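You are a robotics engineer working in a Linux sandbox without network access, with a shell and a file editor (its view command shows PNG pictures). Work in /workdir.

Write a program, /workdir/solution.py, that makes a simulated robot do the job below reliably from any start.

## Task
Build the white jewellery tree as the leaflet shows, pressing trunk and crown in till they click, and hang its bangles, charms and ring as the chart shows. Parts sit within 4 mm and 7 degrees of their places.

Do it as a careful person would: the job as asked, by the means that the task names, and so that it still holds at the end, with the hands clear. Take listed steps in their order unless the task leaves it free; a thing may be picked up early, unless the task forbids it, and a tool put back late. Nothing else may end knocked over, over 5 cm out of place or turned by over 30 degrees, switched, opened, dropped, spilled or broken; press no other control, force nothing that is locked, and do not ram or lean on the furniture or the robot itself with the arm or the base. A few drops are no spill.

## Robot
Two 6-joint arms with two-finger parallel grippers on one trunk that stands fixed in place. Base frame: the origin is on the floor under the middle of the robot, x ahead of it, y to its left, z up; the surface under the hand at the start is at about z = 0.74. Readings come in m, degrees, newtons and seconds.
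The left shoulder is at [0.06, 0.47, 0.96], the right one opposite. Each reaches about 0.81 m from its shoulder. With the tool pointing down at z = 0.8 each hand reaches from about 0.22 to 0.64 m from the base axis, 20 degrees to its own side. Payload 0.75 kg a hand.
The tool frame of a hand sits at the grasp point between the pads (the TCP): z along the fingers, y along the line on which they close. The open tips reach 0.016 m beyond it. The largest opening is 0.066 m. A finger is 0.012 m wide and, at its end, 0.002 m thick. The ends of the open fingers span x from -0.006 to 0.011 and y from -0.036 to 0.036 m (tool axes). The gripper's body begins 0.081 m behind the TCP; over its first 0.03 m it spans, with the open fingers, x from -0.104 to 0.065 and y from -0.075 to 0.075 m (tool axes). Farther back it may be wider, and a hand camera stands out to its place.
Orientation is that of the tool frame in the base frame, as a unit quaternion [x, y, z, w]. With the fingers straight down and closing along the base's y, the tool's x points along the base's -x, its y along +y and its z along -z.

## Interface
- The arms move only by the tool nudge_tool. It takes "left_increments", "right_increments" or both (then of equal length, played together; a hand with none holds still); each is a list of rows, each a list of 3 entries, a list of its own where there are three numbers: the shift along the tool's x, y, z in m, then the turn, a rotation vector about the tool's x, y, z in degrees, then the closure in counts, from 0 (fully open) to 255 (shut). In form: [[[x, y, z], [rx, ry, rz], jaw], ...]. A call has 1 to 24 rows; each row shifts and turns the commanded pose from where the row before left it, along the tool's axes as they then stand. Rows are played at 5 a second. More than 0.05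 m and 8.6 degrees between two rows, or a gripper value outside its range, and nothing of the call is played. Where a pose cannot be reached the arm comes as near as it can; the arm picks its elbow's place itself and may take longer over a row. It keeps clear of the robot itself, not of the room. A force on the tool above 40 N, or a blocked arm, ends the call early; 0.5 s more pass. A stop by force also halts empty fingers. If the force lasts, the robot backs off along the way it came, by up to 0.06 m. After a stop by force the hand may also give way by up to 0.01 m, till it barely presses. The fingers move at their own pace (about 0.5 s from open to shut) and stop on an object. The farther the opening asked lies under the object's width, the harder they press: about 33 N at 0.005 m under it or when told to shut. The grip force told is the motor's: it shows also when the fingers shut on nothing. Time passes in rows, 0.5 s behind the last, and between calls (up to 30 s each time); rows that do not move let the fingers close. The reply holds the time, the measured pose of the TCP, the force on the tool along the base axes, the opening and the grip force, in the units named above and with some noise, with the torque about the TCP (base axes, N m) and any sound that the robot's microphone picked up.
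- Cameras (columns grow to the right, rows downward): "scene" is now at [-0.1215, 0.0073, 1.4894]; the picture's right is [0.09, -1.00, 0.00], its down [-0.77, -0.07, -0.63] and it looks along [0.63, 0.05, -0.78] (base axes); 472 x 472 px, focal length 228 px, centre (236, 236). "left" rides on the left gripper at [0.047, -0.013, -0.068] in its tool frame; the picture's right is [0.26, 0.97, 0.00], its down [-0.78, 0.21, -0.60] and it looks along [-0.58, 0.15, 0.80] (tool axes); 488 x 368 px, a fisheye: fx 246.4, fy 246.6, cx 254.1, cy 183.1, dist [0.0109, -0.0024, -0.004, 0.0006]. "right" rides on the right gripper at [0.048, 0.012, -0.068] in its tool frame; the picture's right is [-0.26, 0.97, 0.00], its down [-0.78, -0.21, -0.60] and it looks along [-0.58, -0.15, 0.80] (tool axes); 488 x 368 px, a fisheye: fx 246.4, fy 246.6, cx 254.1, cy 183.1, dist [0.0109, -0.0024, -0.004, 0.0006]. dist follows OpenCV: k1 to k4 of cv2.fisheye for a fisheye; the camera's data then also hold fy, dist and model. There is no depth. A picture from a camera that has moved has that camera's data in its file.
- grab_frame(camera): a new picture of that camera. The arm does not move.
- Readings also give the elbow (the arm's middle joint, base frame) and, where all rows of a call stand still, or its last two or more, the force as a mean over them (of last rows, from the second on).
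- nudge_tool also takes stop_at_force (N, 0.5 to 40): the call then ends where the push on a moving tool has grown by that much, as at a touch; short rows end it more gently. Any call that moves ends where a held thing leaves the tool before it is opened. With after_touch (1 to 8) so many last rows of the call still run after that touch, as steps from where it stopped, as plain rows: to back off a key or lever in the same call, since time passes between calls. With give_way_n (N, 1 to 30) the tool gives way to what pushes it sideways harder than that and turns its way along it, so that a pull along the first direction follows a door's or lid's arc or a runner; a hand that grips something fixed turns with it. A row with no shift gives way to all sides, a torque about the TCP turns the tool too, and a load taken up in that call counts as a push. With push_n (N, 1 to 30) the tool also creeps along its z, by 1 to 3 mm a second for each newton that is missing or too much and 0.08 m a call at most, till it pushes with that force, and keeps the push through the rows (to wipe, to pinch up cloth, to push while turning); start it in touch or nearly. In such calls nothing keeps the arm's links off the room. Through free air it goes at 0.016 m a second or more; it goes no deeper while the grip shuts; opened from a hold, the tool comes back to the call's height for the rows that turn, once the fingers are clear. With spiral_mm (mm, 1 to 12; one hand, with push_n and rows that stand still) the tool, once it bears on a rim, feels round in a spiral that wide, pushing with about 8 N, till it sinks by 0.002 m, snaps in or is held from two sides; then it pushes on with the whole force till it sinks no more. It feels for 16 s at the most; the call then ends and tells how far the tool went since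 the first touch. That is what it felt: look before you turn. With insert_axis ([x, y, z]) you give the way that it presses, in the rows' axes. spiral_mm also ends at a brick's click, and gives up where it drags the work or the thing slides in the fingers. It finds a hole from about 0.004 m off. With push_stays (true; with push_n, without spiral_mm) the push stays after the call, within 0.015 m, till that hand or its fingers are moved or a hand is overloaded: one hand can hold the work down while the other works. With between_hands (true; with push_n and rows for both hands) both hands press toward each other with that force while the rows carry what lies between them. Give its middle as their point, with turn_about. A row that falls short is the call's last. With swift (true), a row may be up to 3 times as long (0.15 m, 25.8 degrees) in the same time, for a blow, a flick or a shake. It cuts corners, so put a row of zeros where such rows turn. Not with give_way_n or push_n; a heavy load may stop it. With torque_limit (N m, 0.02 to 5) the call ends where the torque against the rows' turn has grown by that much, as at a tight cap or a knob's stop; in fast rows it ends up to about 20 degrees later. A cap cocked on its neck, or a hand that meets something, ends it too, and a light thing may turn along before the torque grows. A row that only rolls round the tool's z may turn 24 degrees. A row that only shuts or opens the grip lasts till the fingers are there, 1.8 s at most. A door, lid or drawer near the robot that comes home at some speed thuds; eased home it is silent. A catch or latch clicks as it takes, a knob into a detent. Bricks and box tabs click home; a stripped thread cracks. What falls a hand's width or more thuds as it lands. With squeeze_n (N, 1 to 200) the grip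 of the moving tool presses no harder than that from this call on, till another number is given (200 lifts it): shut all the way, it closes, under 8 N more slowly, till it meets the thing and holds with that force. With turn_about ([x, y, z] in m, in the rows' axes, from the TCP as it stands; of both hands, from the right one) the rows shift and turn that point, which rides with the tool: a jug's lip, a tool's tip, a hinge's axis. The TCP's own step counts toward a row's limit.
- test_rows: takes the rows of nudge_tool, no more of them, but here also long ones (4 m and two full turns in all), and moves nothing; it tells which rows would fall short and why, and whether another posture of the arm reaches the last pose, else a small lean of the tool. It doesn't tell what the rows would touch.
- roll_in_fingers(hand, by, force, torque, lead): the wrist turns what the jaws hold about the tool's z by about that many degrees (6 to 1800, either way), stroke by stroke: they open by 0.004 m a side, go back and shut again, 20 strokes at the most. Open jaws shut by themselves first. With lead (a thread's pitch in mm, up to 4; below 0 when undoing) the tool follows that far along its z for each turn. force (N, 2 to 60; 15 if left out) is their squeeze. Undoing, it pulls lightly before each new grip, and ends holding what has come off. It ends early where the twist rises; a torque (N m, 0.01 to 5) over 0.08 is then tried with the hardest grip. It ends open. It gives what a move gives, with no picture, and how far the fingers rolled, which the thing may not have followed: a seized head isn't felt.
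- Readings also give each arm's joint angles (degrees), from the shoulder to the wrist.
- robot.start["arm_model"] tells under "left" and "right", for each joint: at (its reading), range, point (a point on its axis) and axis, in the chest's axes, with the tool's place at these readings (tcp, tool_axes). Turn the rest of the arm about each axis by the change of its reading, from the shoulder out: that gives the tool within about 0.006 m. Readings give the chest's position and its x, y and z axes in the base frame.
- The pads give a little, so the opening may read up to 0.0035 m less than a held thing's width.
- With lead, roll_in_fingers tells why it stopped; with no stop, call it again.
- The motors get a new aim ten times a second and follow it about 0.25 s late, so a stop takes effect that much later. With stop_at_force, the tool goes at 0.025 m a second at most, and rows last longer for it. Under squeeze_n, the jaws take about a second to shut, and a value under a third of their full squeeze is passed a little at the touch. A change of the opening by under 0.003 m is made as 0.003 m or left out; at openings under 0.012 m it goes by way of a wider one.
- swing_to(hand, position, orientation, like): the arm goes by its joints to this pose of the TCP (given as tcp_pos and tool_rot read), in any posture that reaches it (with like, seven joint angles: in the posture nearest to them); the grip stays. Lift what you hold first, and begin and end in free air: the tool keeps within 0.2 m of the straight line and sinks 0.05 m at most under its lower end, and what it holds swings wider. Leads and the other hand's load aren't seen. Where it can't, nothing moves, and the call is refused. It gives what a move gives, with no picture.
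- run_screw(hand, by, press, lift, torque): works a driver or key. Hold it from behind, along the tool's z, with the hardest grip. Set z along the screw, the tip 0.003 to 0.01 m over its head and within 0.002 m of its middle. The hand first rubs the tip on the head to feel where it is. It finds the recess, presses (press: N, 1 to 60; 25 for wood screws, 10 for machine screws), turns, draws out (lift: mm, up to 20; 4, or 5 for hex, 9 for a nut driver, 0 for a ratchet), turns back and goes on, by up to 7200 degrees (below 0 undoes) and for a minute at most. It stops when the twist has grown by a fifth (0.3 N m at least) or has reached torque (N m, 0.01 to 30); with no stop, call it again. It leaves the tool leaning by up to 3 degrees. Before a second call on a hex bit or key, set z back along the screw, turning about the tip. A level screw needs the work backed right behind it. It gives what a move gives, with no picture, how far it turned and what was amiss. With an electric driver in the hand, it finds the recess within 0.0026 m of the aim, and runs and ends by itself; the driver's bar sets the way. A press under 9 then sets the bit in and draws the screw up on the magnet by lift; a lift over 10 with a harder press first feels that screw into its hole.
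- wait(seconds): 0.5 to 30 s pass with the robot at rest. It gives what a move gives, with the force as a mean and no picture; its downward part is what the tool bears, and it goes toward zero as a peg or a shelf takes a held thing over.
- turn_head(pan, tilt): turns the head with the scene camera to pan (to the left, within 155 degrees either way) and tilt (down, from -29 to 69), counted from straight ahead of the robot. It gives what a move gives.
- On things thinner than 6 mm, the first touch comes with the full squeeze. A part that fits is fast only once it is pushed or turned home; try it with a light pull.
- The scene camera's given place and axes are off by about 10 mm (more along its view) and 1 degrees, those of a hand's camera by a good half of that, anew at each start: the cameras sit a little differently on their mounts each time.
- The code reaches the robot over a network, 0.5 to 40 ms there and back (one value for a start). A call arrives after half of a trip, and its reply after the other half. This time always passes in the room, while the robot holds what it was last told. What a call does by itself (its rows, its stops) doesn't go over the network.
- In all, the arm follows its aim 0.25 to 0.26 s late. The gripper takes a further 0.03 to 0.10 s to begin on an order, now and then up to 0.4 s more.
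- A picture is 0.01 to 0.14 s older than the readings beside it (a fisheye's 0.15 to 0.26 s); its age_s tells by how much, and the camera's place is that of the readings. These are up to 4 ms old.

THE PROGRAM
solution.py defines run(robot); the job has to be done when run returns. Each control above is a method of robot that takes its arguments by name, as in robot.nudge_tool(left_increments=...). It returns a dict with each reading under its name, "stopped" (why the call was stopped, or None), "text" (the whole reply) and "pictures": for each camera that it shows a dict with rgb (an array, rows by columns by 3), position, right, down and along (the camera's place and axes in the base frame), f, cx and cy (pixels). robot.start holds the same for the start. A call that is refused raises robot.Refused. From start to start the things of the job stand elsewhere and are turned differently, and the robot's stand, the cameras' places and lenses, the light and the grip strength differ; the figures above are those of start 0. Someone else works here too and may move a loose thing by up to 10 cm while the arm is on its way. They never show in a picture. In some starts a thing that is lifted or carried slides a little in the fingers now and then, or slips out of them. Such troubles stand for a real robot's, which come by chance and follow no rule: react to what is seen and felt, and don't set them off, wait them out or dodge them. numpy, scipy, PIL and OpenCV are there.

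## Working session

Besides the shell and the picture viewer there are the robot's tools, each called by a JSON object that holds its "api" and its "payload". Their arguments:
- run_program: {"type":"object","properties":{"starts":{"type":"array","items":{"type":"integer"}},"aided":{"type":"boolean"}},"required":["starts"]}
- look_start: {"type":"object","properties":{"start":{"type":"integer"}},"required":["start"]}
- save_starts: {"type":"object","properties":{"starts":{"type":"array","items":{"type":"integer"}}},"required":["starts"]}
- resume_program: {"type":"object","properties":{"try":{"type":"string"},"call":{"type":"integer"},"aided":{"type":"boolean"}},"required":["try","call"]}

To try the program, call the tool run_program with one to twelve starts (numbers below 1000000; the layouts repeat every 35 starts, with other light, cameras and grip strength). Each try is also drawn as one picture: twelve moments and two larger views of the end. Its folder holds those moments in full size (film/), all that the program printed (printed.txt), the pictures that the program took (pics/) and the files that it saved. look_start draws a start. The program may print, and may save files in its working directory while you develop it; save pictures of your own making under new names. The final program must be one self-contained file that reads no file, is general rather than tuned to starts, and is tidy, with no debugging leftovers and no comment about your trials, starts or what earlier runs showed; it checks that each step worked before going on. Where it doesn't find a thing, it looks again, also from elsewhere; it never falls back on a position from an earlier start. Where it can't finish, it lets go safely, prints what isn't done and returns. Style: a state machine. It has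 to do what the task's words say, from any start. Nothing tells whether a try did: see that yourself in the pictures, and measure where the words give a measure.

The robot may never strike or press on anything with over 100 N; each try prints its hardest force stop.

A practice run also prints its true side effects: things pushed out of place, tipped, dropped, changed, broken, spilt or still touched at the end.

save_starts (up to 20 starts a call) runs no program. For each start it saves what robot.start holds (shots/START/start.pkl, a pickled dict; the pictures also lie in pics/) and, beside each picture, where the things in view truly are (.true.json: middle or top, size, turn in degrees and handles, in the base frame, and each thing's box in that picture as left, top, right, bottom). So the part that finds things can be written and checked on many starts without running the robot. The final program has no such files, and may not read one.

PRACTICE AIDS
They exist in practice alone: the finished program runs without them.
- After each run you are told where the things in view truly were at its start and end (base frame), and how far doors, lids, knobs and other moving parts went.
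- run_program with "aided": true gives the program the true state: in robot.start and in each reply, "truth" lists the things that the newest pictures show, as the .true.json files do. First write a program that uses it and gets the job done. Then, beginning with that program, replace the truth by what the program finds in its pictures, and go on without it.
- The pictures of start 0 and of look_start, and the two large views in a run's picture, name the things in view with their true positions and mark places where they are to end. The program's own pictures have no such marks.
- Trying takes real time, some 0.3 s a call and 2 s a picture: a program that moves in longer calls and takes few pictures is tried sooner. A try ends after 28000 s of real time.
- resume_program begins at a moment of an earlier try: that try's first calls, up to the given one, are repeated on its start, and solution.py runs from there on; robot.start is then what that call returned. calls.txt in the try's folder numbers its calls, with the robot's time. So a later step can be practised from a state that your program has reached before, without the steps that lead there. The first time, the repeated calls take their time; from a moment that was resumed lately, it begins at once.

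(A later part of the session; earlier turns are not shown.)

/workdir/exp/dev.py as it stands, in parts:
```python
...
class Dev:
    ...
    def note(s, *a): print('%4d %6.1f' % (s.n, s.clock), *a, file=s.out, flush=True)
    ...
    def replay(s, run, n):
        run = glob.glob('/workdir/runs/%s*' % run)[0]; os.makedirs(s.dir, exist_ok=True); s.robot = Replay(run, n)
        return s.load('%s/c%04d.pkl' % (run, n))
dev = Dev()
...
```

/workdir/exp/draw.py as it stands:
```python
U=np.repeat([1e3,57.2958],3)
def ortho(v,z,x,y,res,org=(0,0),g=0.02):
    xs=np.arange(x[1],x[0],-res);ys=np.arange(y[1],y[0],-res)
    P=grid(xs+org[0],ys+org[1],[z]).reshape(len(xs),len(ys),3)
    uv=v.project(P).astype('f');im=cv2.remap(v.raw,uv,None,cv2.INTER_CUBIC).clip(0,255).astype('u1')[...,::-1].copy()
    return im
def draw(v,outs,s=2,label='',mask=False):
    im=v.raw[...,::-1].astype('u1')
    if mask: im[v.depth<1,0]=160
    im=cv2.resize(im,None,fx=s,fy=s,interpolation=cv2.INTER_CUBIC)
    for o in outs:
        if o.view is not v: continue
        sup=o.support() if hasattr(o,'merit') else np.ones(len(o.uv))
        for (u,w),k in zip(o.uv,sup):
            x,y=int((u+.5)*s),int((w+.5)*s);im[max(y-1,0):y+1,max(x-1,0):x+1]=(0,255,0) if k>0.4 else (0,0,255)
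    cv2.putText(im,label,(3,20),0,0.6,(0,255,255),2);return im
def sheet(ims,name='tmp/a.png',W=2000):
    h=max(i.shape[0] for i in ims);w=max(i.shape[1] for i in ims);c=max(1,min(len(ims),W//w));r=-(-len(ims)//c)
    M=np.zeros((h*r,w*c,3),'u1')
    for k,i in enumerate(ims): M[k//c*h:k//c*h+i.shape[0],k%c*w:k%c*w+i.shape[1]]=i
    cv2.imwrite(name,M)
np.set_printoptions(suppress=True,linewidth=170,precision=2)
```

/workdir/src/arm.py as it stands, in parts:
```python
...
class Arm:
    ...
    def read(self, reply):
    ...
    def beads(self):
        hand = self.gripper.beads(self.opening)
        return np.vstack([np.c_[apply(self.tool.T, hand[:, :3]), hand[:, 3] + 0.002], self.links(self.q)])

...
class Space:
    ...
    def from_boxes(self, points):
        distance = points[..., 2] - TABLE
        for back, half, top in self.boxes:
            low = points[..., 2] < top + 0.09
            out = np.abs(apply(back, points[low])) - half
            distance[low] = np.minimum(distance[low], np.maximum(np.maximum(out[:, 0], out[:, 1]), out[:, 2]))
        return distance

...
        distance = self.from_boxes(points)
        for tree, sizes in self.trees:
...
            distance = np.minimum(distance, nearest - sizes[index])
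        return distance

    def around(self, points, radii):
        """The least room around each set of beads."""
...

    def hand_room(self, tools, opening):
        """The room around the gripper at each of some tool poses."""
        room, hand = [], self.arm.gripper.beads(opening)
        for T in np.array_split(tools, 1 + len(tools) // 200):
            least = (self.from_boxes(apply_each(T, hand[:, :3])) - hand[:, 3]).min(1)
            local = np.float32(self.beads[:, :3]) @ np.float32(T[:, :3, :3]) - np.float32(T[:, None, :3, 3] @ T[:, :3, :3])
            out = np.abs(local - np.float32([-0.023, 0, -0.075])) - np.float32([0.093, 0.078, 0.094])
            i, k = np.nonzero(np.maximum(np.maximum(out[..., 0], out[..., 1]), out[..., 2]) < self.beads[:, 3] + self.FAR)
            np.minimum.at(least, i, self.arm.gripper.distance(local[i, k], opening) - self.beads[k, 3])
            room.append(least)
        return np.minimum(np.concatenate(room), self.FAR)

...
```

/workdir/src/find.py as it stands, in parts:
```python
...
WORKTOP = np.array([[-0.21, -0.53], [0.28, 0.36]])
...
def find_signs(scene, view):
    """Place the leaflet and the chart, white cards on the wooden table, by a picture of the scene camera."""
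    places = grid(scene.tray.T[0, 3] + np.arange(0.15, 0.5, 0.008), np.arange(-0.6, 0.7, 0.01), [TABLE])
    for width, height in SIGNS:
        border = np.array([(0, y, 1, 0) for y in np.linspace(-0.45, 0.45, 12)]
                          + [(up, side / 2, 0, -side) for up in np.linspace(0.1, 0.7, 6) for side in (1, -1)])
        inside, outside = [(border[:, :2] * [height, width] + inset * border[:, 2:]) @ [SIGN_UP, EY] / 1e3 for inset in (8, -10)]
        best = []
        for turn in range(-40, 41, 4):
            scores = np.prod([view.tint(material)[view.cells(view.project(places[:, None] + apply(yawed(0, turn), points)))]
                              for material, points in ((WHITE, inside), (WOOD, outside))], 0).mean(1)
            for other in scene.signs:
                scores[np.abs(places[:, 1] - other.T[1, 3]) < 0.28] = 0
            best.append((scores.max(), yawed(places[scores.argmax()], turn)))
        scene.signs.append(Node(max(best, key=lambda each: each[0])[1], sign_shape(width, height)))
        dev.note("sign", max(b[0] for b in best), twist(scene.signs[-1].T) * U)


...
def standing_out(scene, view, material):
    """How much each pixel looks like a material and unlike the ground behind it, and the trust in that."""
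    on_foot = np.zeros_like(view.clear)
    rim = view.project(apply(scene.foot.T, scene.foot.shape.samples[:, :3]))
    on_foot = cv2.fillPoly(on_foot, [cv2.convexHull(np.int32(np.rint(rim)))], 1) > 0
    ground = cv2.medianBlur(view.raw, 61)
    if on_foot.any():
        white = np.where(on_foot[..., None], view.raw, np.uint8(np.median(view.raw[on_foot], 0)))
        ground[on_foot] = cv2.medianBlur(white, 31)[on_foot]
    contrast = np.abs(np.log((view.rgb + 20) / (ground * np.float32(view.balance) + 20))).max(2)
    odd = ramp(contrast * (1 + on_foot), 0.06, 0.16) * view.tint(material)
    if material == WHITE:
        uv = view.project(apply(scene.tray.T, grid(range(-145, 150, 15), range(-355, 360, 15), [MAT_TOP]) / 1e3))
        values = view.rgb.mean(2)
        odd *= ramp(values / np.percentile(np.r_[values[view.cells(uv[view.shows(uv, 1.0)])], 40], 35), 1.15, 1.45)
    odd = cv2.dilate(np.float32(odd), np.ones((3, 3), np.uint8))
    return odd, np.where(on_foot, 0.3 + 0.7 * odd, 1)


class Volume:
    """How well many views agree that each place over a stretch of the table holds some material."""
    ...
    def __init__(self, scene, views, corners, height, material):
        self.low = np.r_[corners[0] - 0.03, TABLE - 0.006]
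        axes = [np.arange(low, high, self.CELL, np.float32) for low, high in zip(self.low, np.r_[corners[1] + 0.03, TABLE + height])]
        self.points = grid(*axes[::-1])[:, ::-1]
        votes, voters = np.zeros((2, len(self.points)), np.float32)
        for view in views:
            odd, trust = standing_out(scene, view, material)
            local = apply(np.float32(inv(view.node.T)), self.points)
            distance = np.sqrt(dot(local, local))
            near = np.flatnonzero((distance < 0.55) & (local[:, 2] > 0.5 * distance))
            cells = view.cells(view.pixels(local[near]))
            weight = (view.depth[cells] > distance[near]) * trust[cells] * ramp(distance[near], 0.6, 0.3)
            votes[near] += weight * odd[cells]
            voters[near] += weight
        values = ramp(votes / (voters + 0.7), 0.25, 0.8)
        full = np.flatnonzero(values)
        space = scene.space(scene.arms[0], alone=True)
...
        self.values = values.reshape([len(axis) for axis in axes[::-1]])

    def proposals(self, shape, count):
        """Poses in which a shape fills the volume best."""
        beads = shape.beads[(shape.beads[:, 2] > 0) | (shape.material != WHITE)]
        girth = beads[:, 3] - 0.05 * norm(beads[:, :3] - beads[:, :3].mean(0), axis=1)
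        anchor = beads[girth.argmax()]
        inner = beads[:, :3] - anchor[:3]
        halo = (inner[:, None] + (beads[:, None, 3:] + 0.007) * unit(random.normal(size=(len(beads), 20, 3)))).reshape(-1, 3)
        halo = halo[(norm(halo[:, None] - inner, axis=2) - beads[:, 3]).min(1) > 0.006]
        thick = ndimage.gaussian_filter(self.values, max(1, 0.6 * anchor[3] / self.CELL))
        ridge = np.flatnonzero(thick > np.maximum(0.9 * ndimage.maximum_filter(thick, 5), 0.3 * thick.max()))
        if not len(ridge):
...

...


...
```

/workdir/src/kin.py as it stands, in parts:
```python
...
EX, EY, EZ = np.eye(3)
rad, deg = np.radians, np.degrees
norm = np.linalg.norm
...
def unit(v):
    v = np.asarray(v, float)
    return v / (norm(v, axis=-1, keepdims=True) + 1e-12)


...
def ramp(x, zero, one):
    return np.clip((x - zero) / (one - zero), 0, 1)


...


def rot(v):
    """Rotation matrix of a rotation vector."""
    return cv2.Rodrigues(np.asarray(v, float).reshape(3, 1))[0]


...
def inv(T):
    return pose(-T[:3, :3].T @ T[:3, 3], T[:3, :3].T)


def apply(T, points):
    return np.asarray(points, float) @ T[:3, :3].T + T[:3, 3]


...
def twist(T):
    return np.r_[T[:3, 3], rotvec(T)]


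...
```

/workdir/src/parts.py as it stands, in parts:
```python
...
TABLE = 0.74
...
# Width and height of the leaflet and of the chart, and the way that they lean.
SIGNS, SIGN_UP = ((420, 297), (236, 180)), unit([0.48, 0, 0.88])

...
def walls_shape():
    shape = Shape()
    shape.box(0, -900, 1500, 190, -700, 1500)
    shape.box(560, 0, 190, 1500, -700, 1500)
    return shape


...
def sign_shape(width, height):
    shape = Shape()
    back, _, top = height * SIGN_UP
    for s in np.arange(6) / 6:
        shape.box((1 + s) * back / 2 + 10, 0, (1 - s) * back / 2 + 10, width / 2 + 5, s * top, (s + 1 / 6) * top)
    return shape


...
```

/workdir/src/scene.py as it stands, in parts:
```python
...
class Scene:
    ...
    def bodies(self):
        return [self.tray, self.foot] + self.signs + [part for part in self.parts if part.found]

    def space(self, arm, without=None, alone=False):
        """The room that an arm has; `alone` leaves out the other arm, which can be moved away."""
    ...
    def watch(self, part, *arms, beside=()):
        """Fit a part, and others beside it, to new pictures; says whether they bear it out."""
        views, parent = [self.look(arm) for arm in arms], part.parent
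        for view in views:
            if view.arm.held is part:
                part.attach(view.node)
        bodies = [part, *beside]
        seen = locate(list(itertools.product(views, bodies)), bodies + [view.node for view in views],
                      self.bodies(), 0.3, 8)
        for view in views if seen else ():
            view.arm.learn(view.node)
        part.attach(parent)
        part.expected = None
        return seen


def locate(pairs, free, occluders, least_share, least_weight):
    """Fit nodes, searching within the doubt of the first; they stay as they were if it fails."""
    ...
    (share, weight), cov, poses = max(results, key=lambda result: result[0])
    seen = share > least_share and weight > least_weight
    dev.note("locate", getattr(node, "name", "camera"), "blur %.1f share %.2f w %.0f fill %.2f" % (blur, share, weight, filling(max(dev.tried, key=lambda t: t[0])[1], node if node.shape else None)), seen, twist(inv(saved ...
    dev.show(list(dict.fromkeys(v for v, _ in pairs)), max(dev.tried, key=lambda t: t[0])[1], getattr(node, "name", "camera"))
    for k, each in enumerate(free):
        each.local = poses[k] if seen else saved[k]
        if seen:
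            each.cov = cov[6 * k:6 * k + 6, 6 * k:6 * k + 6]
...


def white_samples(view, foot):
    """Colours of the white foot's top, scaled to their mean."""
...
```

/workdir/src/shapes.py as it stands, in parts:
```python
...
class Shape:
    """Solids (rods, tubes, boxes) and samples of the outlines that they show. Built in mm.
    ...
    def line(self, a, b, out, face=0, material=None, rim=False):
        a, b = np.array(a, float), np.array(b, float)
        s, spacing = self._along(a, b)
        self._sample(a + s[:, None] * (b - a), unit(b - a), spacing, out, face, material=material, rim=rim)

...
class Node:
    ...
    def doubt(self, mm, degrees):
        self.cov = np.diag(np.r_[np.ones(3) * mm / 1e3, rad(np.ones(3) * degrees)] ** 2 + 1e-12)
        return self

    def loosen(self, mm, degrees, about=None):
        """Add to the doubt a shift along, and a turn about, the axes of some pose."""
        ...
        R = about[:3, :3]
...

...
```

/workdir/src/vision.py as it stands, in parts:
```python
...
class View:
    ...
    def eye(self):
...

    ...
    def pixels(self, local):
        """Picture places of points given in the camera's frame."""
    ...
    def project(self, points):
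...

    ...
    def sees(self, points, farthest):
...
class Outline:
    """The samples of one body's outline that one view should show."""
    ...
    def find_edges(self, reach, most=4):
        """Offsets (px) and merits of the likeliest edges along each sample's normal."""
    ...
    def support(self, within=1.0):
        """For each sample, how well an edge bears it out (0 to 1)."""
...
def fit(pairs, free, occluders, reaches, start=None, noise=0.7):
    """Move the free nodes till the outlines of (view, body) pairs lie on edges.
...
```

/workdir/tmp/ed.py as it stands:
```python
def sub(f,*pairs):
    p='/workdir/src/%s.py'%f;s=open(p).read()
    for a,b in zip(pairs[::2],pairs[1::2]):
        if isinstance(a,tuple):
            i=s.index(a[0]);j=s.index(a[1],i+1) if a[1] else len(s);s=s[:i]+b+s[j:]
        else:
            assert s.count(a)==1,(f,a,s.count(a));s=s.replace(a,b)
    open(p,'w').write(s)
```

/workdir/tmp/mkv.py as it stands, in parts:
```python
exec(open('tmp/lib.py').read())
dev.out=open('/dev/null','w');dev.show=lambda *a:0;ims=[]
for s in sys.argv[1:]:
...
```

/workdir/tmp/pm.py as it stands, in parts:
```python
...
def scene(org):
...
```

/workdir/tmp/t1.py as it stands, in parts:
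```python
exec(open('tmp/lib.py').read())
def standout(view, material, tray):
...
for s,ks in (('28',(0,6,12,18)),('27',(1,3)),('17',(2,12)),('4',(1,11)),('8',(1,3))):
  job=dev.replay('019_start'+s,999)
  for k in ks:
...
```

```bash
cd /workdir && grep -n "^def \|^class " src/find.py && cat > tmp/e.py <<'E'
exec(open('tmp/ed.py').read())
sub('arm',('    def around(self','    def hand_room'),'''    def from_solids(self, points, within=0.0):
        distance = self.from_boxes(points)
        for tree, sizes in self.trees:
            nearest, index = tree.query(points, distance_upper_bound=within + sizes.max() + self.FAR)
            distance = np.minimum(distance, nearest - sizes[index])
        return distance

    def around(self, points, radii):
        """The least room around each set of beads."""
        return (self.from_solids(points, np.max(radii)) - radii).min(-1)

''')
sub('kin','def rot(v):','''def spread_out(points, most, spacing=0.0):
    """Indices of some of the points, each the farthest from those before it."""
    chosen, distance = [], np.full(len(points), np.inf)
    while len(chosen) < most and distance.max() > spacing:
        chosen.append(distance.argmax())
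        distance = np.minimum(distance, norm(points - points[chosen[-1]], axis=1))
    return np.array(chosen)


def rot(v):''')
sub('find',"""        space = scene.space(scene.arms[0], alone=True)
        values[full[(space.from_boxes(self.points[full]) < 0) | (space.from_beads(self.points[full]) < 0.003)]] = 0
""","""        space = scene.space(scene.arms[0], alone=True)
        values[full[space.from_solids(self.points[full]) < np.clip(space.from_boxes(self.points[full]), 0, 0.003)]] = 0
""")
open('src/find.py','a').write('''

def refit(scene, views, part, least_share=0.33):
    """Fit a part to the views that show it best; gives the share of its outline that they bear out, or 0."""
    points = part.beads[:, :3]
    worth = [view.sees(points, 0.6).mean() / norm(part.middle - view.eye) for view in views]
    pairs = [(views[k], part) for k in np.argsort(worth)[-5:]]
    return locate(pairs, [part], [body for body in scene.bodies() if body is not part] + [part], least_share, 8)


def hunt(scene, views, corners, height):
    """Seek all missing parts in some views of a stretch of the table."""
    missing = [part for part in scene.parts if not part.found]
    for material in {part.shape.material for part in missing}:
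        volume, finds = Volume(scene, views, corners, height, material), []
        for part in (part for part in missing if part.shape.material == material):
            for T in volume.proposals(part.shape, 5):
                part.parent, part.local = None, T
                part.doubt(0, 0).loosen(2, 4)
                finds.append((refit(scene, views, part), part, part.local, part.cov))
                dev.note("proposal", part.name, (part.middle - scene.tray.T[:3, 3]) * 1e3, part.T[:3, 2], finds[-1][0])
        for share, part, T, cov in sorted(finds, key=lambda find: -find[0]):
            if share and not part.found:
                part.local, part.cov = T, cov
                part.found = np.mean(scene.space(scene.arms[0], alone=True).from_solids(part.beads[:, :3]) < 0) < 0.2
''')
sub('scene','''    return seen


def white_samples''','''    return share * seen


def white_samples''')
E
python3 tmp/e.py; cat > tmp/t2.py <<'E'
exec(open('tmp/lib.py').read())
dev.show=lambda *a:0;ims=[]
for s in sys.argv[1:]:
    job=dev.replay('019_start'+s,999);sc=job.scene;views=job.views
    dev.out=open('tmp/h%s.txt'%s,'w');t=time.time()
    for p in sc.parts: p.found=False
    for p in sc.parts:
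        if p.slot is not None:
            p.parent,p.local=sc.tray,p.slot;p.doubt(1,2);p.found=refit(sc,views,p);
    print(s,' '.join('%.2f'%p.found for p in sc.parts),'t %.1f'%(time.time()-t))
    hunt(sc,views,sc.tray.T[:2,3]+WORKTOP,0.14)
    print('t %.1f'%(time.time()-t),[p.name for p in sc.parts if not p.found])
    for p in sc.parts[:4]+sc.parts[10:12]:
        v=max(views,key=lambda v:v.sees(p.beads[:,:3],.6).mean()**3/norm(p.middle-v.eye))
        o=Outline(v,p,[p]);im=draw(v,[o.find_edges(3)] if len(o.uv) else [],3)
        im=cv2.getRectSubPix(im,(330,300),tuple(3*v.project(p.middle)));cv2.putText(im,'%s %s %d'%(s,p.name,p.found>0),(3,20),0,.6,(0,255,255),2);ims.append(im)
sheet(ims)
E
python3 tmp/t2.py 28; grep proposal tmp/h28.txt | cut -c13-
```

```text
8:def find_tray(scene, view):
28:def find_mount(scene, arm):
49:def find_signs(scene, view):
67:def scan(scene, corners, distance):
87:def standing_out(scene, view, material):
106:class Volume:
28 0.00 0.00 0.00 0.00 0.74 0.72 0.80 0.85 0.82 0.75 0.00 0.00 0.67 0.50 0.60 0.62 0.78 0.59 0.66 0.52 t 0.6
t 19.7 ['spur']
proposal long trunk [-186.23   -9.35   14.8 ] [0.85 0.48 0.21] 0.5323630380237698
proposal long trunk [-106.96 -426.19    9.66] [ 0.26  0.96 -0.06] 0.3447742697467334
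proposal long trunk [-59.99 156.56  27.15] [ 0.68 -0.73 -0.1 ] 0.7428575305755624
proposal long trunk [224.96 312.26  22.36] [ 0.34 -0.1  -0.93] 0.357472969737768
proposal long trunk [ 235.57 -170.87   27.13] [ 0.18 -0.04 -0.98] 0.0
proposal medium trunk [-107.49 -424.      8.99] [ 0.28  0.96 -0.02] 0.3970931747976732
proposal medium trunk [-184.42   -8.05   15.5 ] [0.85 0.47 0.22] 0.714480613457243
proposal medium trunk [-58.49 155.01  27.4 ] [ 0.68 -0.73 -0.12] 0.6469658746999145
proposal medium trunk [219.61 319.31  15.97] [-0.43 -0.11  0.9 ] 0.0
proposal medium trunk [ 243.78 -175.34   29.3 ] [ 0.27  0.02 -0.96] 0.34410064926892214
proposal short trunk [-107.18 -421.91    9.13] [0.28 0.96 0.  ] 0.5807645742790977
proposal short trunk [-182.88   -7.26   15.96] [0.85 0.48 0.23] 0.6201435397283139
proposal short trunk [216.5  314.85  17.45] [-0.37 -0.15  0.92] 0.0
proposal short trunk [-57.1  153.71  27.08] [ 0.68 -0.73 -0.11] 0.5615396134116152
proposal short trunk [ 241.9  -163.39   23.38] [ 0.32 -0.19 -0.93] 0.33462487263811386
proposal crown [212.46 320.38  39.34] [-0.06  0.54  0.84] 0.0
proposal crown [ 236.79 -205.68   55.33] [-0.1   0.75  0.65] 0.36667321083181825
proposal crown [-184.14   -4.51   16.05] [0.8  0.51 0.3 ] 0.0
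proposal crown [ 217.99 -368.63   81.72] [ 0.08 -0.31 -0.95] 0.4191401854140868
proposal crown [-56.13 152.65  29.83] [ 0.66 -0.75 -0.  ] 0.0
proposal spur [-137.31 -407.31   10.52] [ 0.49 -0.85 -0.17] 0.0
proposal spur [-192.66   23.95   11.62] [-0.2  -0.96 -0.2 ] 0.0
proposal spur [ -98.96 -433.07   10.91] [ 0.99 -0.03 -0.12] 0.0
proposal spur [ -99.94 -394.9    16.28] [ 0.04 -0.11  0.99] 0.0
proposal spur [ 106.82 -408.49   11.47] [-0.28 -0.96 -0.04] 0.0
proposal green ring [ 128.22 -172.94   16.01] [-0.02 -0.02 -1.  ] 0.7313044148916673
```

```bash
cd /workdir && cat > tmp/e.py <<'E'
exec(open('tmp/ed.py').read())
sub('parts','''    shape = Shape()
    back, _, top = height * SIGN_UP
''','''    shape = Shape(WHITE, 6)
    back, _, top = rise = height * SIGN_UP
    for side in (1, -1):
        shape.line(side * width / 2 * EY, side * width / 2 * EY + rise, side * EY)
        shape.line((side > 0) * rise - width / 2 * EY, (side > 0) * rise + width / 2 * EY, side * SIGN_UP)
''')
E
python3 tmp/e.py; cat > tmp/t3.py <<'E'
exec(open('tmp/lib.py').read())
dev.show=lambda *a:0;ims=[]
for s in sys.argv[1:]:
    job=dev.replay('019_start'+s,999);sc=job.scene;views=job.views
    for g,size in zip(sc.signs,SIGNS):
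        g.shape=sign_shape(*size);g.doubt([20,12,0],[0,0,7])
        pts=apply(g.T,g.shape.samples[:,:3])
        vs=sorted(views,key=lambda v:-v.sees(pts,.7).mean())[:5]+[job.scene_view]
        locate([(v,g) for v in vs],[g],[],.25,10)
        print('   ',twist(inv(sc.tray.T)@g.T)*U)
        for v in vs[:1]: ims.append(draw(v,[Outline(v,g,[]).find_edges(3)],1,s))
sheet(ims)
E
python3 tmp/t3.py 27 18 4 8 7 17 24 28 | cut -c1-150
```

```text
 999    0.0 locate camera blur 10.3 share 0.76 w 417 fill 1.00 True [ 1.59 -6.44  0.    0.   -0.    2.82] [0.1  0.1  0.   0.   0.   0.04]
    [ 247.14 -362.51    0.      0.     -0.     -1.18]
 999    0.0 locate camera blur 12.7 share 0.55 w 346 fill 0.99 True [-2.71  5.34  0.    0.    0.   -4.65] [0.11 0.12 0.   0.   0.   0.07]
    [233.93 308.41   0.     0.     0.    11.35]
 999    0.0 locate camera blur 8.3 share 0.74 w 148 fill 1.00 True [ 3.8  -5.05  0.   -0.    0.    3.88] [0.29 0.31 0.   0.   0.   0.09]
    [ 266.76 -376.34    0.     -0.      0.     15.88]
 999    0.0 locate camera blur 10.6 share 0.54 w 268 fill 1.00 True [ -6.15  10.8    0.     0.    -0.   -12.19] [0.13 0.15 0.   0.   0.   0.09]
    [216.62 349.02   0.     0.    -0.   -16.19]
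 999    0.0 locate camera blur 8.6 share 0.58 w 368 fill 0.95 True [-4.81  6.55  0.   -0.   -0.   -3.08] [0.17 0.2  0.   0.   0.   0.07]
    [ 225.19 -346.9     0.     -0.     -0.     -3.08]
 999    0.0 locate camera blur 7.9 share 0.54 w 299 fill 0.91 True [-29.63 -14.1    0.    -0.    -0.    -4.96] [0.12 0.14 0.   0.   0.   0.09]
    [230.08 358.92   0.    -0.    -0.   -16.96]
 999    0.0 locate camera blur 10.0 share 0.77 w 352 fill 1.00 True [ 8.58 -1.28  0.   -0.    0.    2.06] [0.12 0.16 0.   0.   0.   0.04]
    [ 238.47 -311.45    0.     -0.      0.     -1.94]
 999    0.0 locate camera blur 8.6 share 0.59 w 202 fill 1.00 True [ 6.06 -0.52  0.   -0.   -0.   -1.43] [0.18 0.23 0.   0.   0.   0.13]
    [228.08 340.32   0.    -0.    -0.     2.57]
 999    0.0 locate camera blur 8.8 share 0.61 w 484 fill 0.99 True [ 1.04 -0.62 -0.   -0.    0.    0.69] [0.13 0.12 0.   0.   0.   0.05]
    [ 279.17 -328.02   -0.     -0.      0.     16.69]
 999    0.0 locate camera blur 9.5 share 0.47 w 361 fill 0.97 True [ 2.02 -4.02 -0.   -0.   -0.   -0.23] [0.12 0.13 0.   0.   0.   0.09]
    [208.02 318.26  -0.    -0.    -0.    -0.23]
 999    0.0 locate camera blur 9.8 share 0.58 w 422 fill 0.92 True [ 9.53 -9.94  0.   -0.   -0.    0.02] [0.12 0.11 0.   0.   0.   0.05]
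    [ 231.53 -347.9     0.     -0.     -0.      0.02]
 999    0.0 locate camera blur 9.2 share 0.46 w 375 fill 0.94 True [-3.08 -7.1  -0.   -0.    0.   -1.79] [0.12 0.13 0.   0.   0.   0.09]
    [234.92 314.94  -0.    -0.     0.    -1.79]
 999    0.0 locate camera blur 9.4 share 0.54 w 329 fill 1.00 True [15.55 -3.89 -0.   -0.    0.   -1.54] [0.13 0.17 0.   0.   0.   0.07]
    [ 277.55 -308.26   -0.     -0.      0.     -1.54]
 999    0.0 locate camera blur 8.9 share 0.53 w 326 fill 0.96 True [ 5.32  6.63  0.    0.   -0.   -6.38] [0.15 0.17 0.   0.   0.   0.1 ]
    [250.84 322.62   0.     0.    -0.    -2.38]
 999    0.0 locate camera blur 10.9 share 0.64 w 329 fill 0.98 True [ 5.23 -7.31  0.   -0.    0.    1.79] [0.11 0.18 0.   0.   0.   0.05]
    [ 234.7  -328.44    0.     -0.      0.     -2.21]
 999    0.0 locate camera blur 8.4 share 0.52 w 363 fill 0.99 True [-0.47 -1.64  0.   -0.   -0.   -4.7 ] [0.14 0.17 0.   0.   0.   0.09]
    [252.9  377.91   0.    -0.     0.   -28.7 ]
```

View /workdir/tmp/a.png

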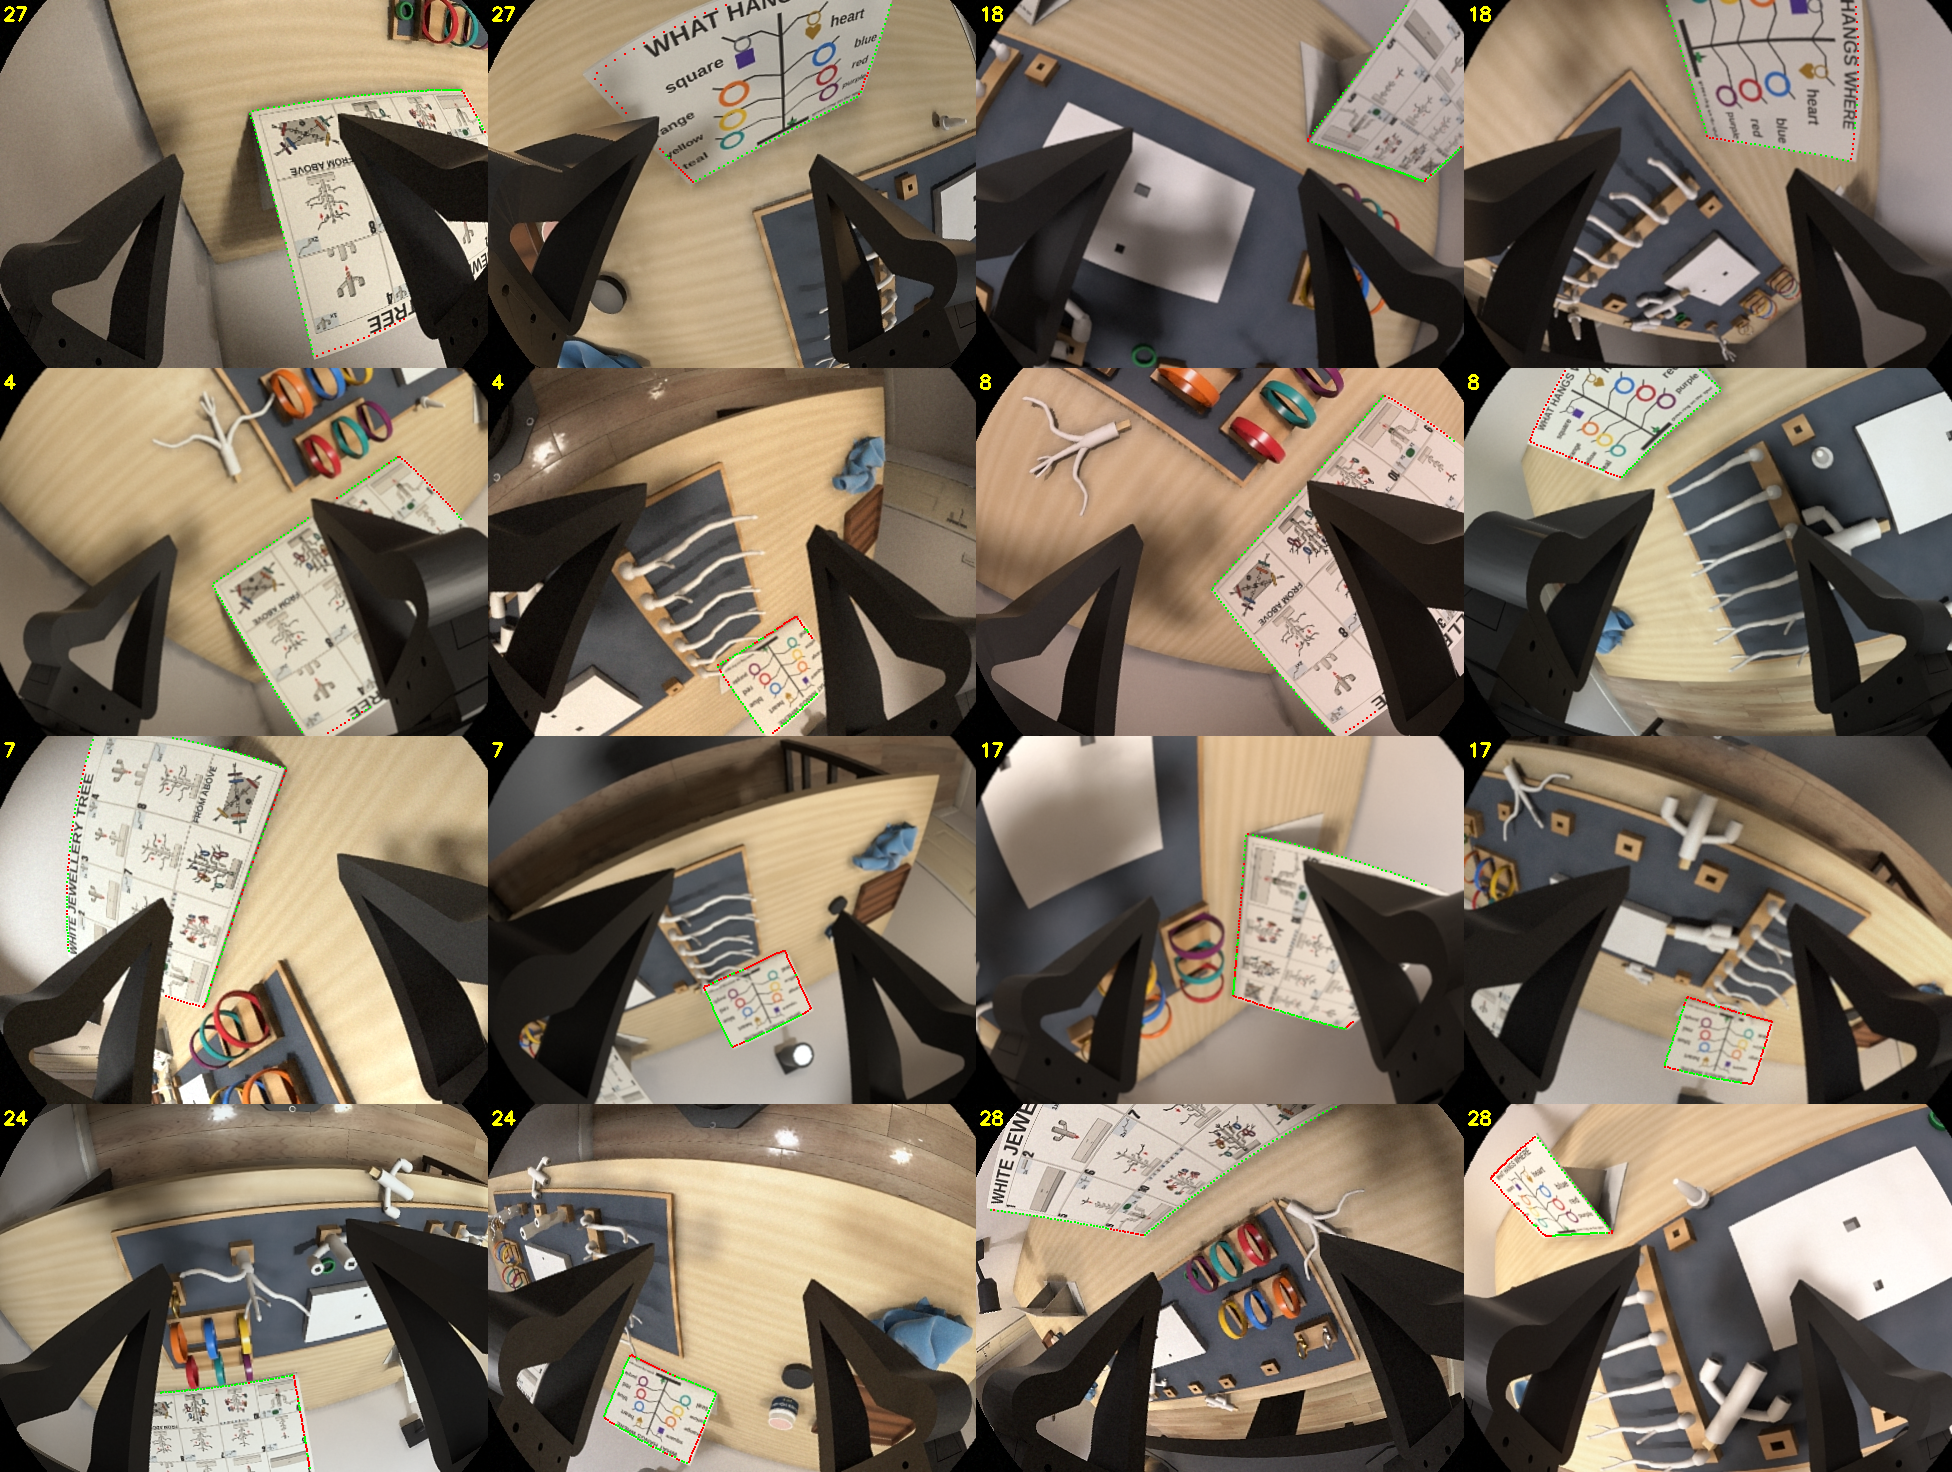

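```bash
cd /workdir && cat > tmp/t3.py <<'E'
exec(open('tmp/lib.py').read())
from scipy.optimize import minimize
dev.show=lambda *a:0;dev.out=open('/dev/null','w');D=[[],[]]
for s in '27 18 4 8 28'.split():
    job=dev.replay('019_start'+s,999);sc=job.scene;views=job.views
    for k,(g,size) in enumerate(zip(sc.signs,SIGNS)):
        g.shape=sign_shape(*size);g.doubt([20,12,0],[0,0,7])
        pts=apply(g.T,g.shape.samples[:,:3])
        vs=sorted(views,key=lambda v:-v.sees(pts,.7).mean())[:5]
        locate([(v,g) for v in vs],[g],[],.25,10);D[k].append((g,vs,g.local))
for k in (0,1):
    def f(x):
        global SIGN_UP
        SIGN_UP=np.array([np.sin(rad(x[2]/3)),0,np.cos(rad(x[2]/3))]);sh=sign_shape(*x[:2]);t=0
        sh.samples[:,2]+=x[3]/3e3
        for g,vs,T in D[k]:
            g.shape=sh;g.local=T;g.doubt([20,12,0],[0,0,7]);os_=fit([(v,g) for v in vs],[g],[],(8,8))[0]
            t+=sum((o.weight*(o.support(4)+o.support(1))).sum() for o in os_)/sum(o.weight.sum() for o in os_)
        return -t/10
    x0=np.r_[SIGNS[k],86,0];r=minimize(f,x0,method='Nelder-Mead',options=dict(initial_simplex=x0+np.vstack([np.zeros(4),5*np.eye(4)]),maxfev=120));print(r.x/[1,1,3,3],r.fun,f(x0))
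E
python3 tmp/t3.py
```

```text
[420.97 299.27  29.81   4.11] -0.8148856781056152 -0.7376911399478133
[241.16 180.71  30.21   4.83] -0.7864219135963779 -0.6433998901961486
```

```bash
cd /workdir && cat > tmp/e.py <<'E'
exec(open('tmp/ed.py').read())
sub('parts','((420, 297), (236, 180)), unit([0.48, 0, 0.88])','((421, 299), (241, 181)), unit([0.5, 0, 0.866])')
sub('find','np.arange(-0.6, 0.7, 0.01), [TABLE])','np.arange(-0.6, 0.7, 0.01), [TABLE + 0.004])',
('def standing_out','    ground = cv2'),'''def patch(view, body):
    """The pixels that a flat, convex body takes up."""
    local = apply(inv(view.node.T) @ body.T, body.shape.samples[:, :3])
    rim, mask = np.int32(np.rint(view.pixels(local[local[:, 2] > 0]))), np.zeros_like(view.clear)
    return (cv2.fillPoly(mask, [cv2.convexHull(rim)], 1) if len(rim) else mask) > 0


def standing_out(scene, view, material):
    """How much each pixel looks like a material and unlike the ground behind it, and the trust in that."""
    on_foot = patch(view, scene.foot)
    on_sign = ndimage.binary_dilation(np.any([patch(view, sign) for sign in scene.signs], 0), iterations=4)
''',
'''    return odd, np.where(on_foot, 0.3 + 0.7 * odd, 1)''','''    return odd, np.where(on_foot, 0.3 + 0.7 * odd, 1) * ~on_sign * (ndimage.morphological_gradient(np.uint8(on_foot), 7) == 0)''',
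('        values = ramp(votes','        beads = shape.beads['),'''        self.values = ramp(votes / (voters + 0.7), 0.25, 0.8).reshape([len(axis) for axis in axes[::-1]])

    def leave_out(self, space):
        full = np.flatnonzero(self.values)
        margin = np.clip(space.from_boxes(self.points[full]), 0, 0.005)
        self.values.flat[full[space.from_solids(self.points[full]) < margin]] = 0

    def proposals(self, shape, count):
        """Poses in which a shape fills the volume best."""
''',
('    missing = [part',None),'''    volumes = {}
    for (material, _), alike in itertools.groupby([part for part in scene.parts if not part.found],
                                                  lambda part: (part.shape.material, type(part))):
        if material not in volumes:
            volumes[material] = Volume(scene, views, corners, height, material)
        volume, finds = volumes[material], []
        volume.leave_out(scene.space(scene.arms[0], alone=True))
        dev.volumes = getattr(dev, "volumes", [])[-5:] + [volume.values.max(0)]
        for part in alike:
            for T in volume.proposals(part.shape, 5):
                part.parent, part.local = None, T
                part.doubt(0, 0).loosen(2, 4)
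                finds.append((refit(scene, views, part), part, part.local, part.cov))
                dev.note("proposal", part.name, (part.middle - scene.tray.T[:3, 3]) * 1e3, part.T[:3, 2], "%.2f" % finds[-1][0])
        for share, part, T, cov in sorted(finds, key=lambda find: -find[0]):
            if share and not part.found:
                part.local, part.cov = T, cov
                part.found = np.mean(scene.space(scene.arms[0], alone=True).from_solids(part.beads[:, :3]) < 0) < 0.2
                dev.note("FOUND", part.name, part.found, "%.2f" % share)
''')
E
python3 tmp/e.py; python3 tmp/t2.py 28 27 18 4 8; grep FOUND tmp/h{28,27,18,4,8}.txt | cut -c5-8,30- | paste -s
```

```text
28 0.00 0.00 0.00 0.00 0.74 0.72 0.80 0.85 0.82 0.75 0.00 0.00 0.67 0.50 0.60 0.62 0.78 0.59 0.66 0.52 t 0.7
t 22.0 []
27 0.00 0.00 0.81 0.61 0.76 0.71 0.78 0.78 0.80 0.80 0.00 0.00 0.66 0.49 0.70 0.54 0.80 0.63 0.63 0.61 t 0.6
t 15.6 []
18 0.00 0.00 0.00 0.68 0.73 0.72 0.77 0.77 0.76 0.78 0.00 0.00 0.44 0.35 0.51 0.40 0.77 0.47 0.54 0.00 t 0.6
t 21.6 []
4 0.00 0.00 0.00 0.00 0.77 0.74 0.77 0.78 0.79 0.77 0.00 0.00 0.43 0.46 0.59 0.35 0.72 0.41 0.40 0.00 t 1.1
t 29.6 ['heart charm']
8 0.00 0.00 0.00 0.00 0.79 0.78 0.87 0.83 0.84 0.85 0.00 0.00 0.45 0.50 0.58 0.47 0.73 0.51 0.63 0.52 t 0.6
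t 21.5 []
h28. long trunk True 0.74	h28. medium trunk True 0.72	h28. short trunk False 0.64	h28. short trunk True 0.58	h28. crown True 0.40	h28. spur True 0.64	h28. green ring True 0.73	h27. medium trunk True 0.74	h27. long trunk True 0.74	h27. spur True 0.53	h27. green ring True 0.67	h18. long trunk True 0.70	h18. short trunk True 0.66	h18. medium trunk True 0.63	h18. spur True 0.67	h18. green ring True 0.72	h18. heart charm True 0.57	h4.tshort trunk True 0.68	h4.tlong trunk True 0.68	h4.tmedium trunk True 0.67	h4.tcrown True 0.65	h4.tspur True 0.60	h4.tgreen ring True 0.66	h8.tlong trunk True 0.78	h8.tshort trunk True 0.71	h8.tmedium trunk True 0.62	h8.tcrown True 0.68	h8.tspur True 0.79	h8.tgreen ring True 0.42
```

View /workdir/tmp/a.png

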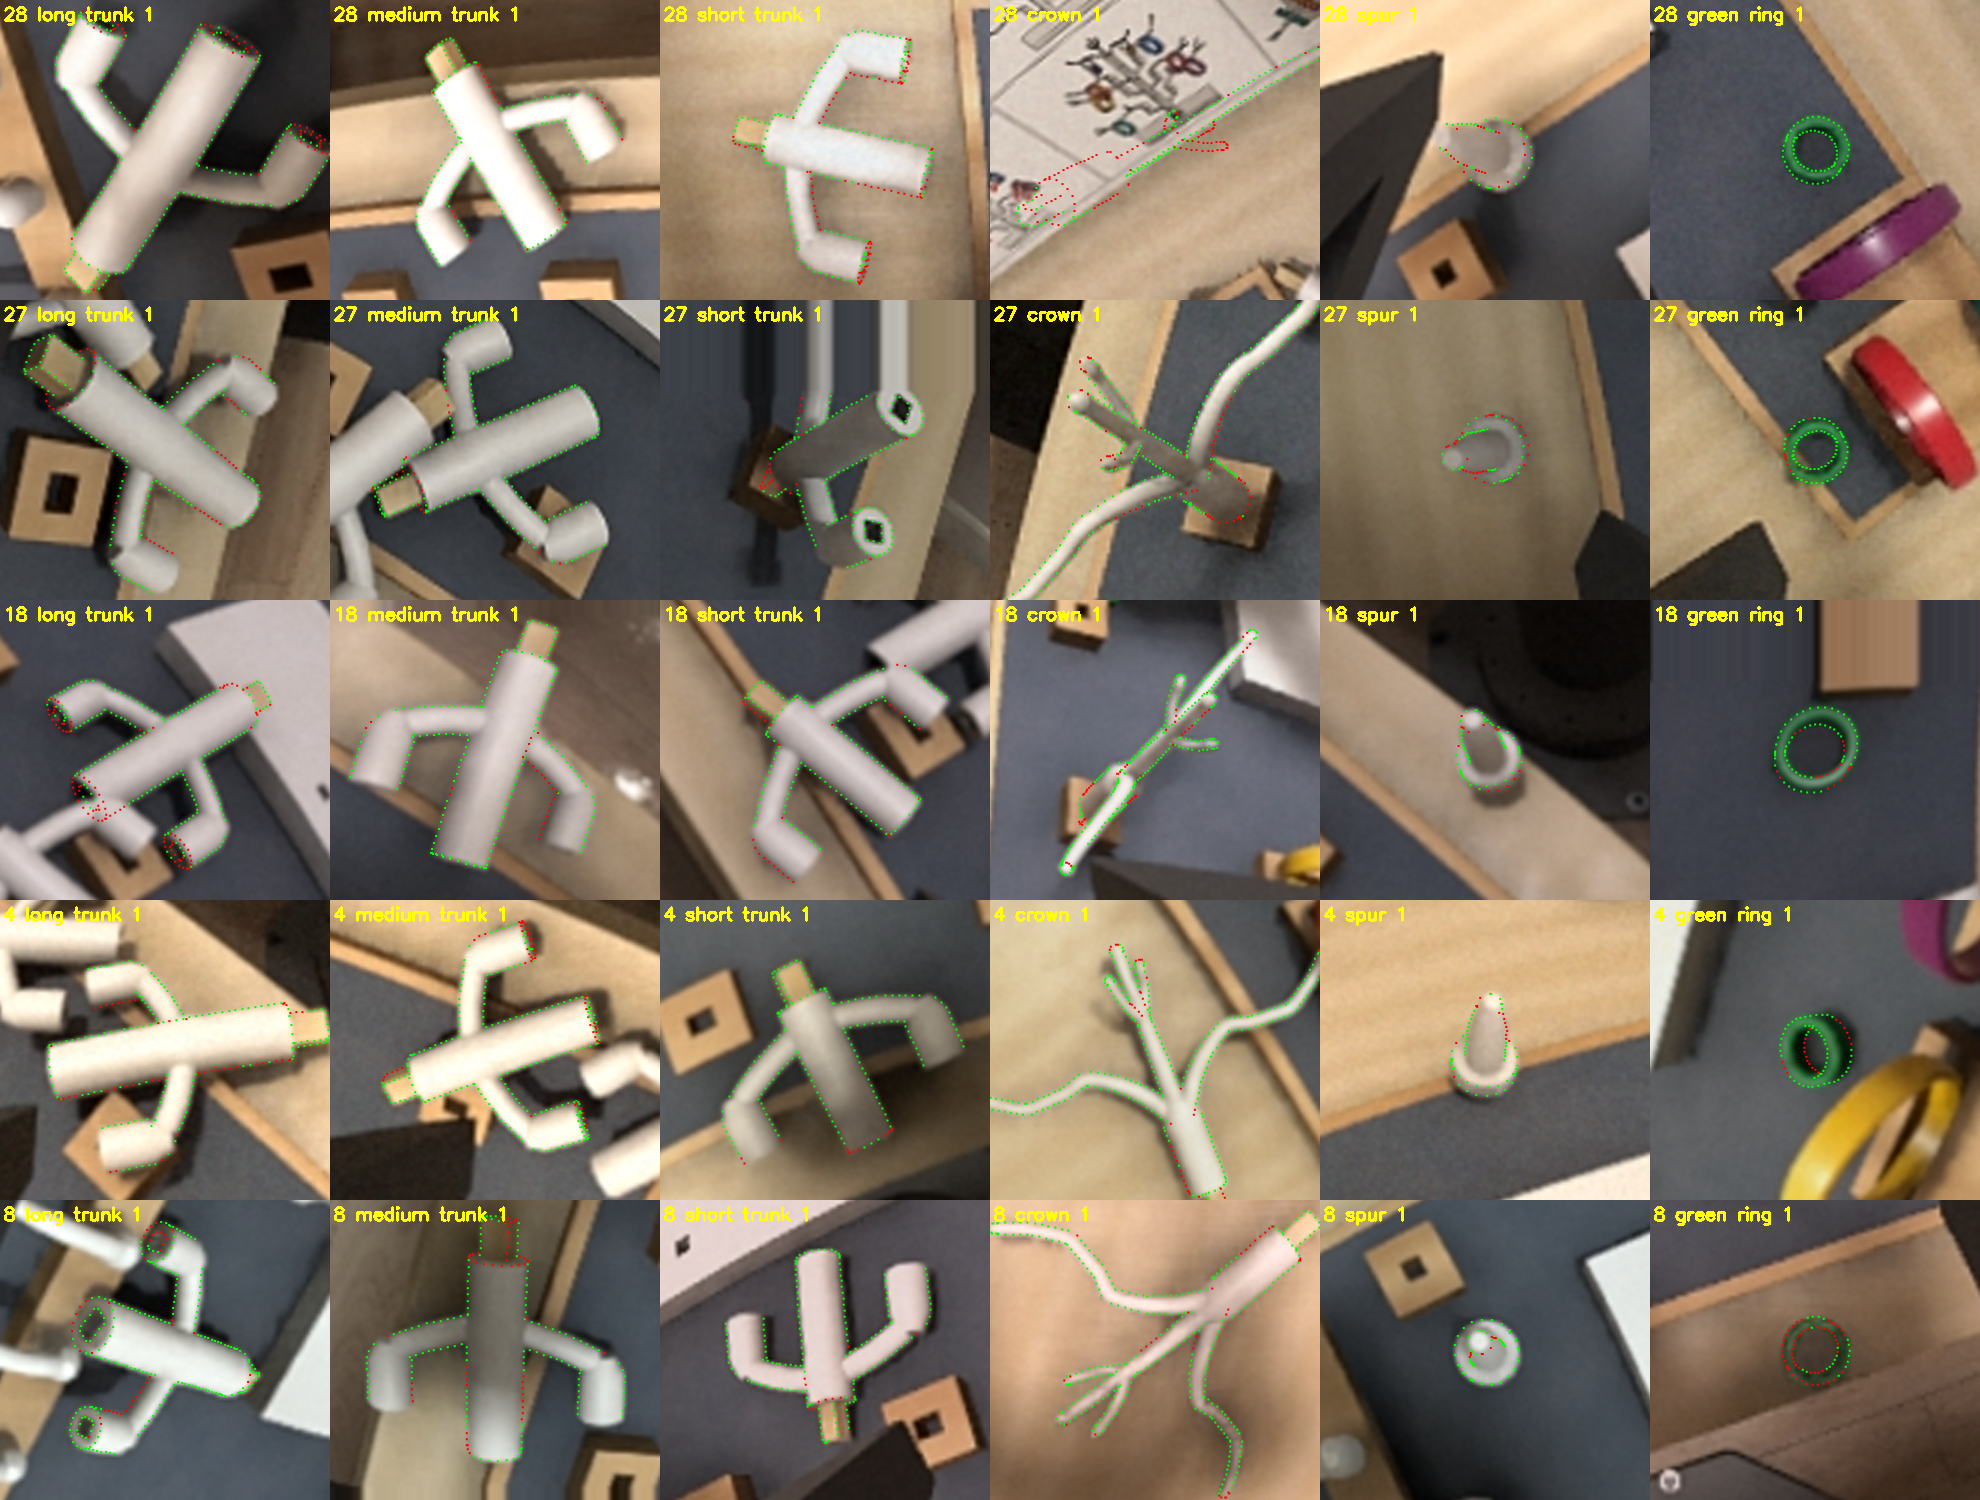

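```bash
cd /workdir && cat > tmp/e.py <<'E'
exec(open('tmp/ed.py').read())
sub('find',('def refit','def hunt'),'''def refit(scene, views, body):
    """Fit a body to the views that show it best; gives the share of its outline that they bear out, or 0."""
    points = apply(body.T, body.shape.samples[:, :3])
    worth = [view.sees(points, 0.7).mean() / norm(points.mean(0) - view.eye) for view in views]
    pairs = [(views[k], body) for k in np.argsort(worth)[-5:]]
    return locate(pairs, [body], [other for other in scene.bodies() if other not in scene.signs + [body]]
                  + [body] * (body in scene.parts), 0.33, 8)


''')
E
python3 tmp/e.py; python3 - <<'E'
s=open('tmp/t2.py').read()
s=s.replace("    for p in sc.parts: p.found=False\n","""    for p in sc.parts: p.found=False
    for g,size in zip(sc.signs,SIGNS): g.shape=sign_shape(*size);g.local[2,3]=.744;refit(sc,views,g.doubt([20,12,0],[0,0,7]))
    dev.volumes=[]
""").replace("sheet(ims)","sheet(ims);sheet(VV,'tmp/b.png')").replace("ims=[]","ims=[];VV=[]").replace("    for p in sc.parts[:4]+","    VV+=[cv2.resize(np.dstack([np.uint8(255*v.T[::-1,::-1])]*3),None,fx=2,fy=2) for v in dev.volumes[:1]]\n    for p in sc.parts[:4]+")
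open('tmp/t2.py','w').write(s)
E
python3 tmp/t2.py 28 7 17 24; grep FOUND tmp/h{28,7,17,24}.txt | cut -c5-7,30- | paste -s; grep "proposal crown" tmp/h28.txt
```

```text
28 0.00 0.00 0.00 0.00 0.74 0.72 0.78 0.82 0.79 0.75 0.00 0.00 0.67 0.47 0.60 0.62 0.78 0.59 0.66 0.52 t 1.2
t 21.0 []
7 0.00 0.00 0.72 0.00 0.69 0.66 0.76 0.76 0.80 0.65 0.00 0.00 0.51 0.44 0.64 0.47 0.72 0.63 0.58 0.53 t 1.1
t 20.7 []
17 0.00 0.00 0.00 0.00 0.72 0.72 0.78 0.76 0.69 0.68 0.00 0.00 0.47 0.50 0.40 0.44 0.48 0.53 0.56 0.35 t 1.2
t 22.1 []
24 0.70 0.00 0.82 0.76 0.70 0.67 0.63 0.62 0.74 0.67 0.00 0.00 0.69 0.58 0.73 0.70 0.79 0.64 0.68 0.52 t 1.3
t 14.4 []
h28 long trunk True 0.74	h28 medium trunk True 0.72	h28 short trunk False 0.64	h28 short trunk True 0.58	h28 crown True 0.71	h28 spur True 0.65	h28 green ring True 0.73	h7.medium trunk True 0.68	h7.long trunk True 0.68	h7.crown True 0.75	h7.spur True 0.74	h7.green ring True 0.56	h17 long trunk True 0.68	h17 medium trunk True 0.63	h17 short trunk True 0.54	h17 crown True 0.58	h17 spur True 0.45	h17 green ring True 0.44	h24 medium trunk True 0.67	h24 spur True 0.70	h24 green ring True 0.81
 999    0.0 proposal crown [  84.62 -414.34   11.88] [-0.87 -0.5   0.04] 0.71
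 999    0.0 proposal crown [  84.61 -414.34   11.91] [-0.87 -0.5   0.04] 0.71
 999    0.0 proposal crown [-73.94 183.48  72.22] [-0.68  0.32  0.66] 0.00
 999    0.0 proposal crown [117.83 259.85  80.66] [ 0.05 -0.92 -0.39] 0.00
 999    0.0 proposal crown [ 76.39 256.19  83.64] [0.05 0.92 0.39] 0.00
```

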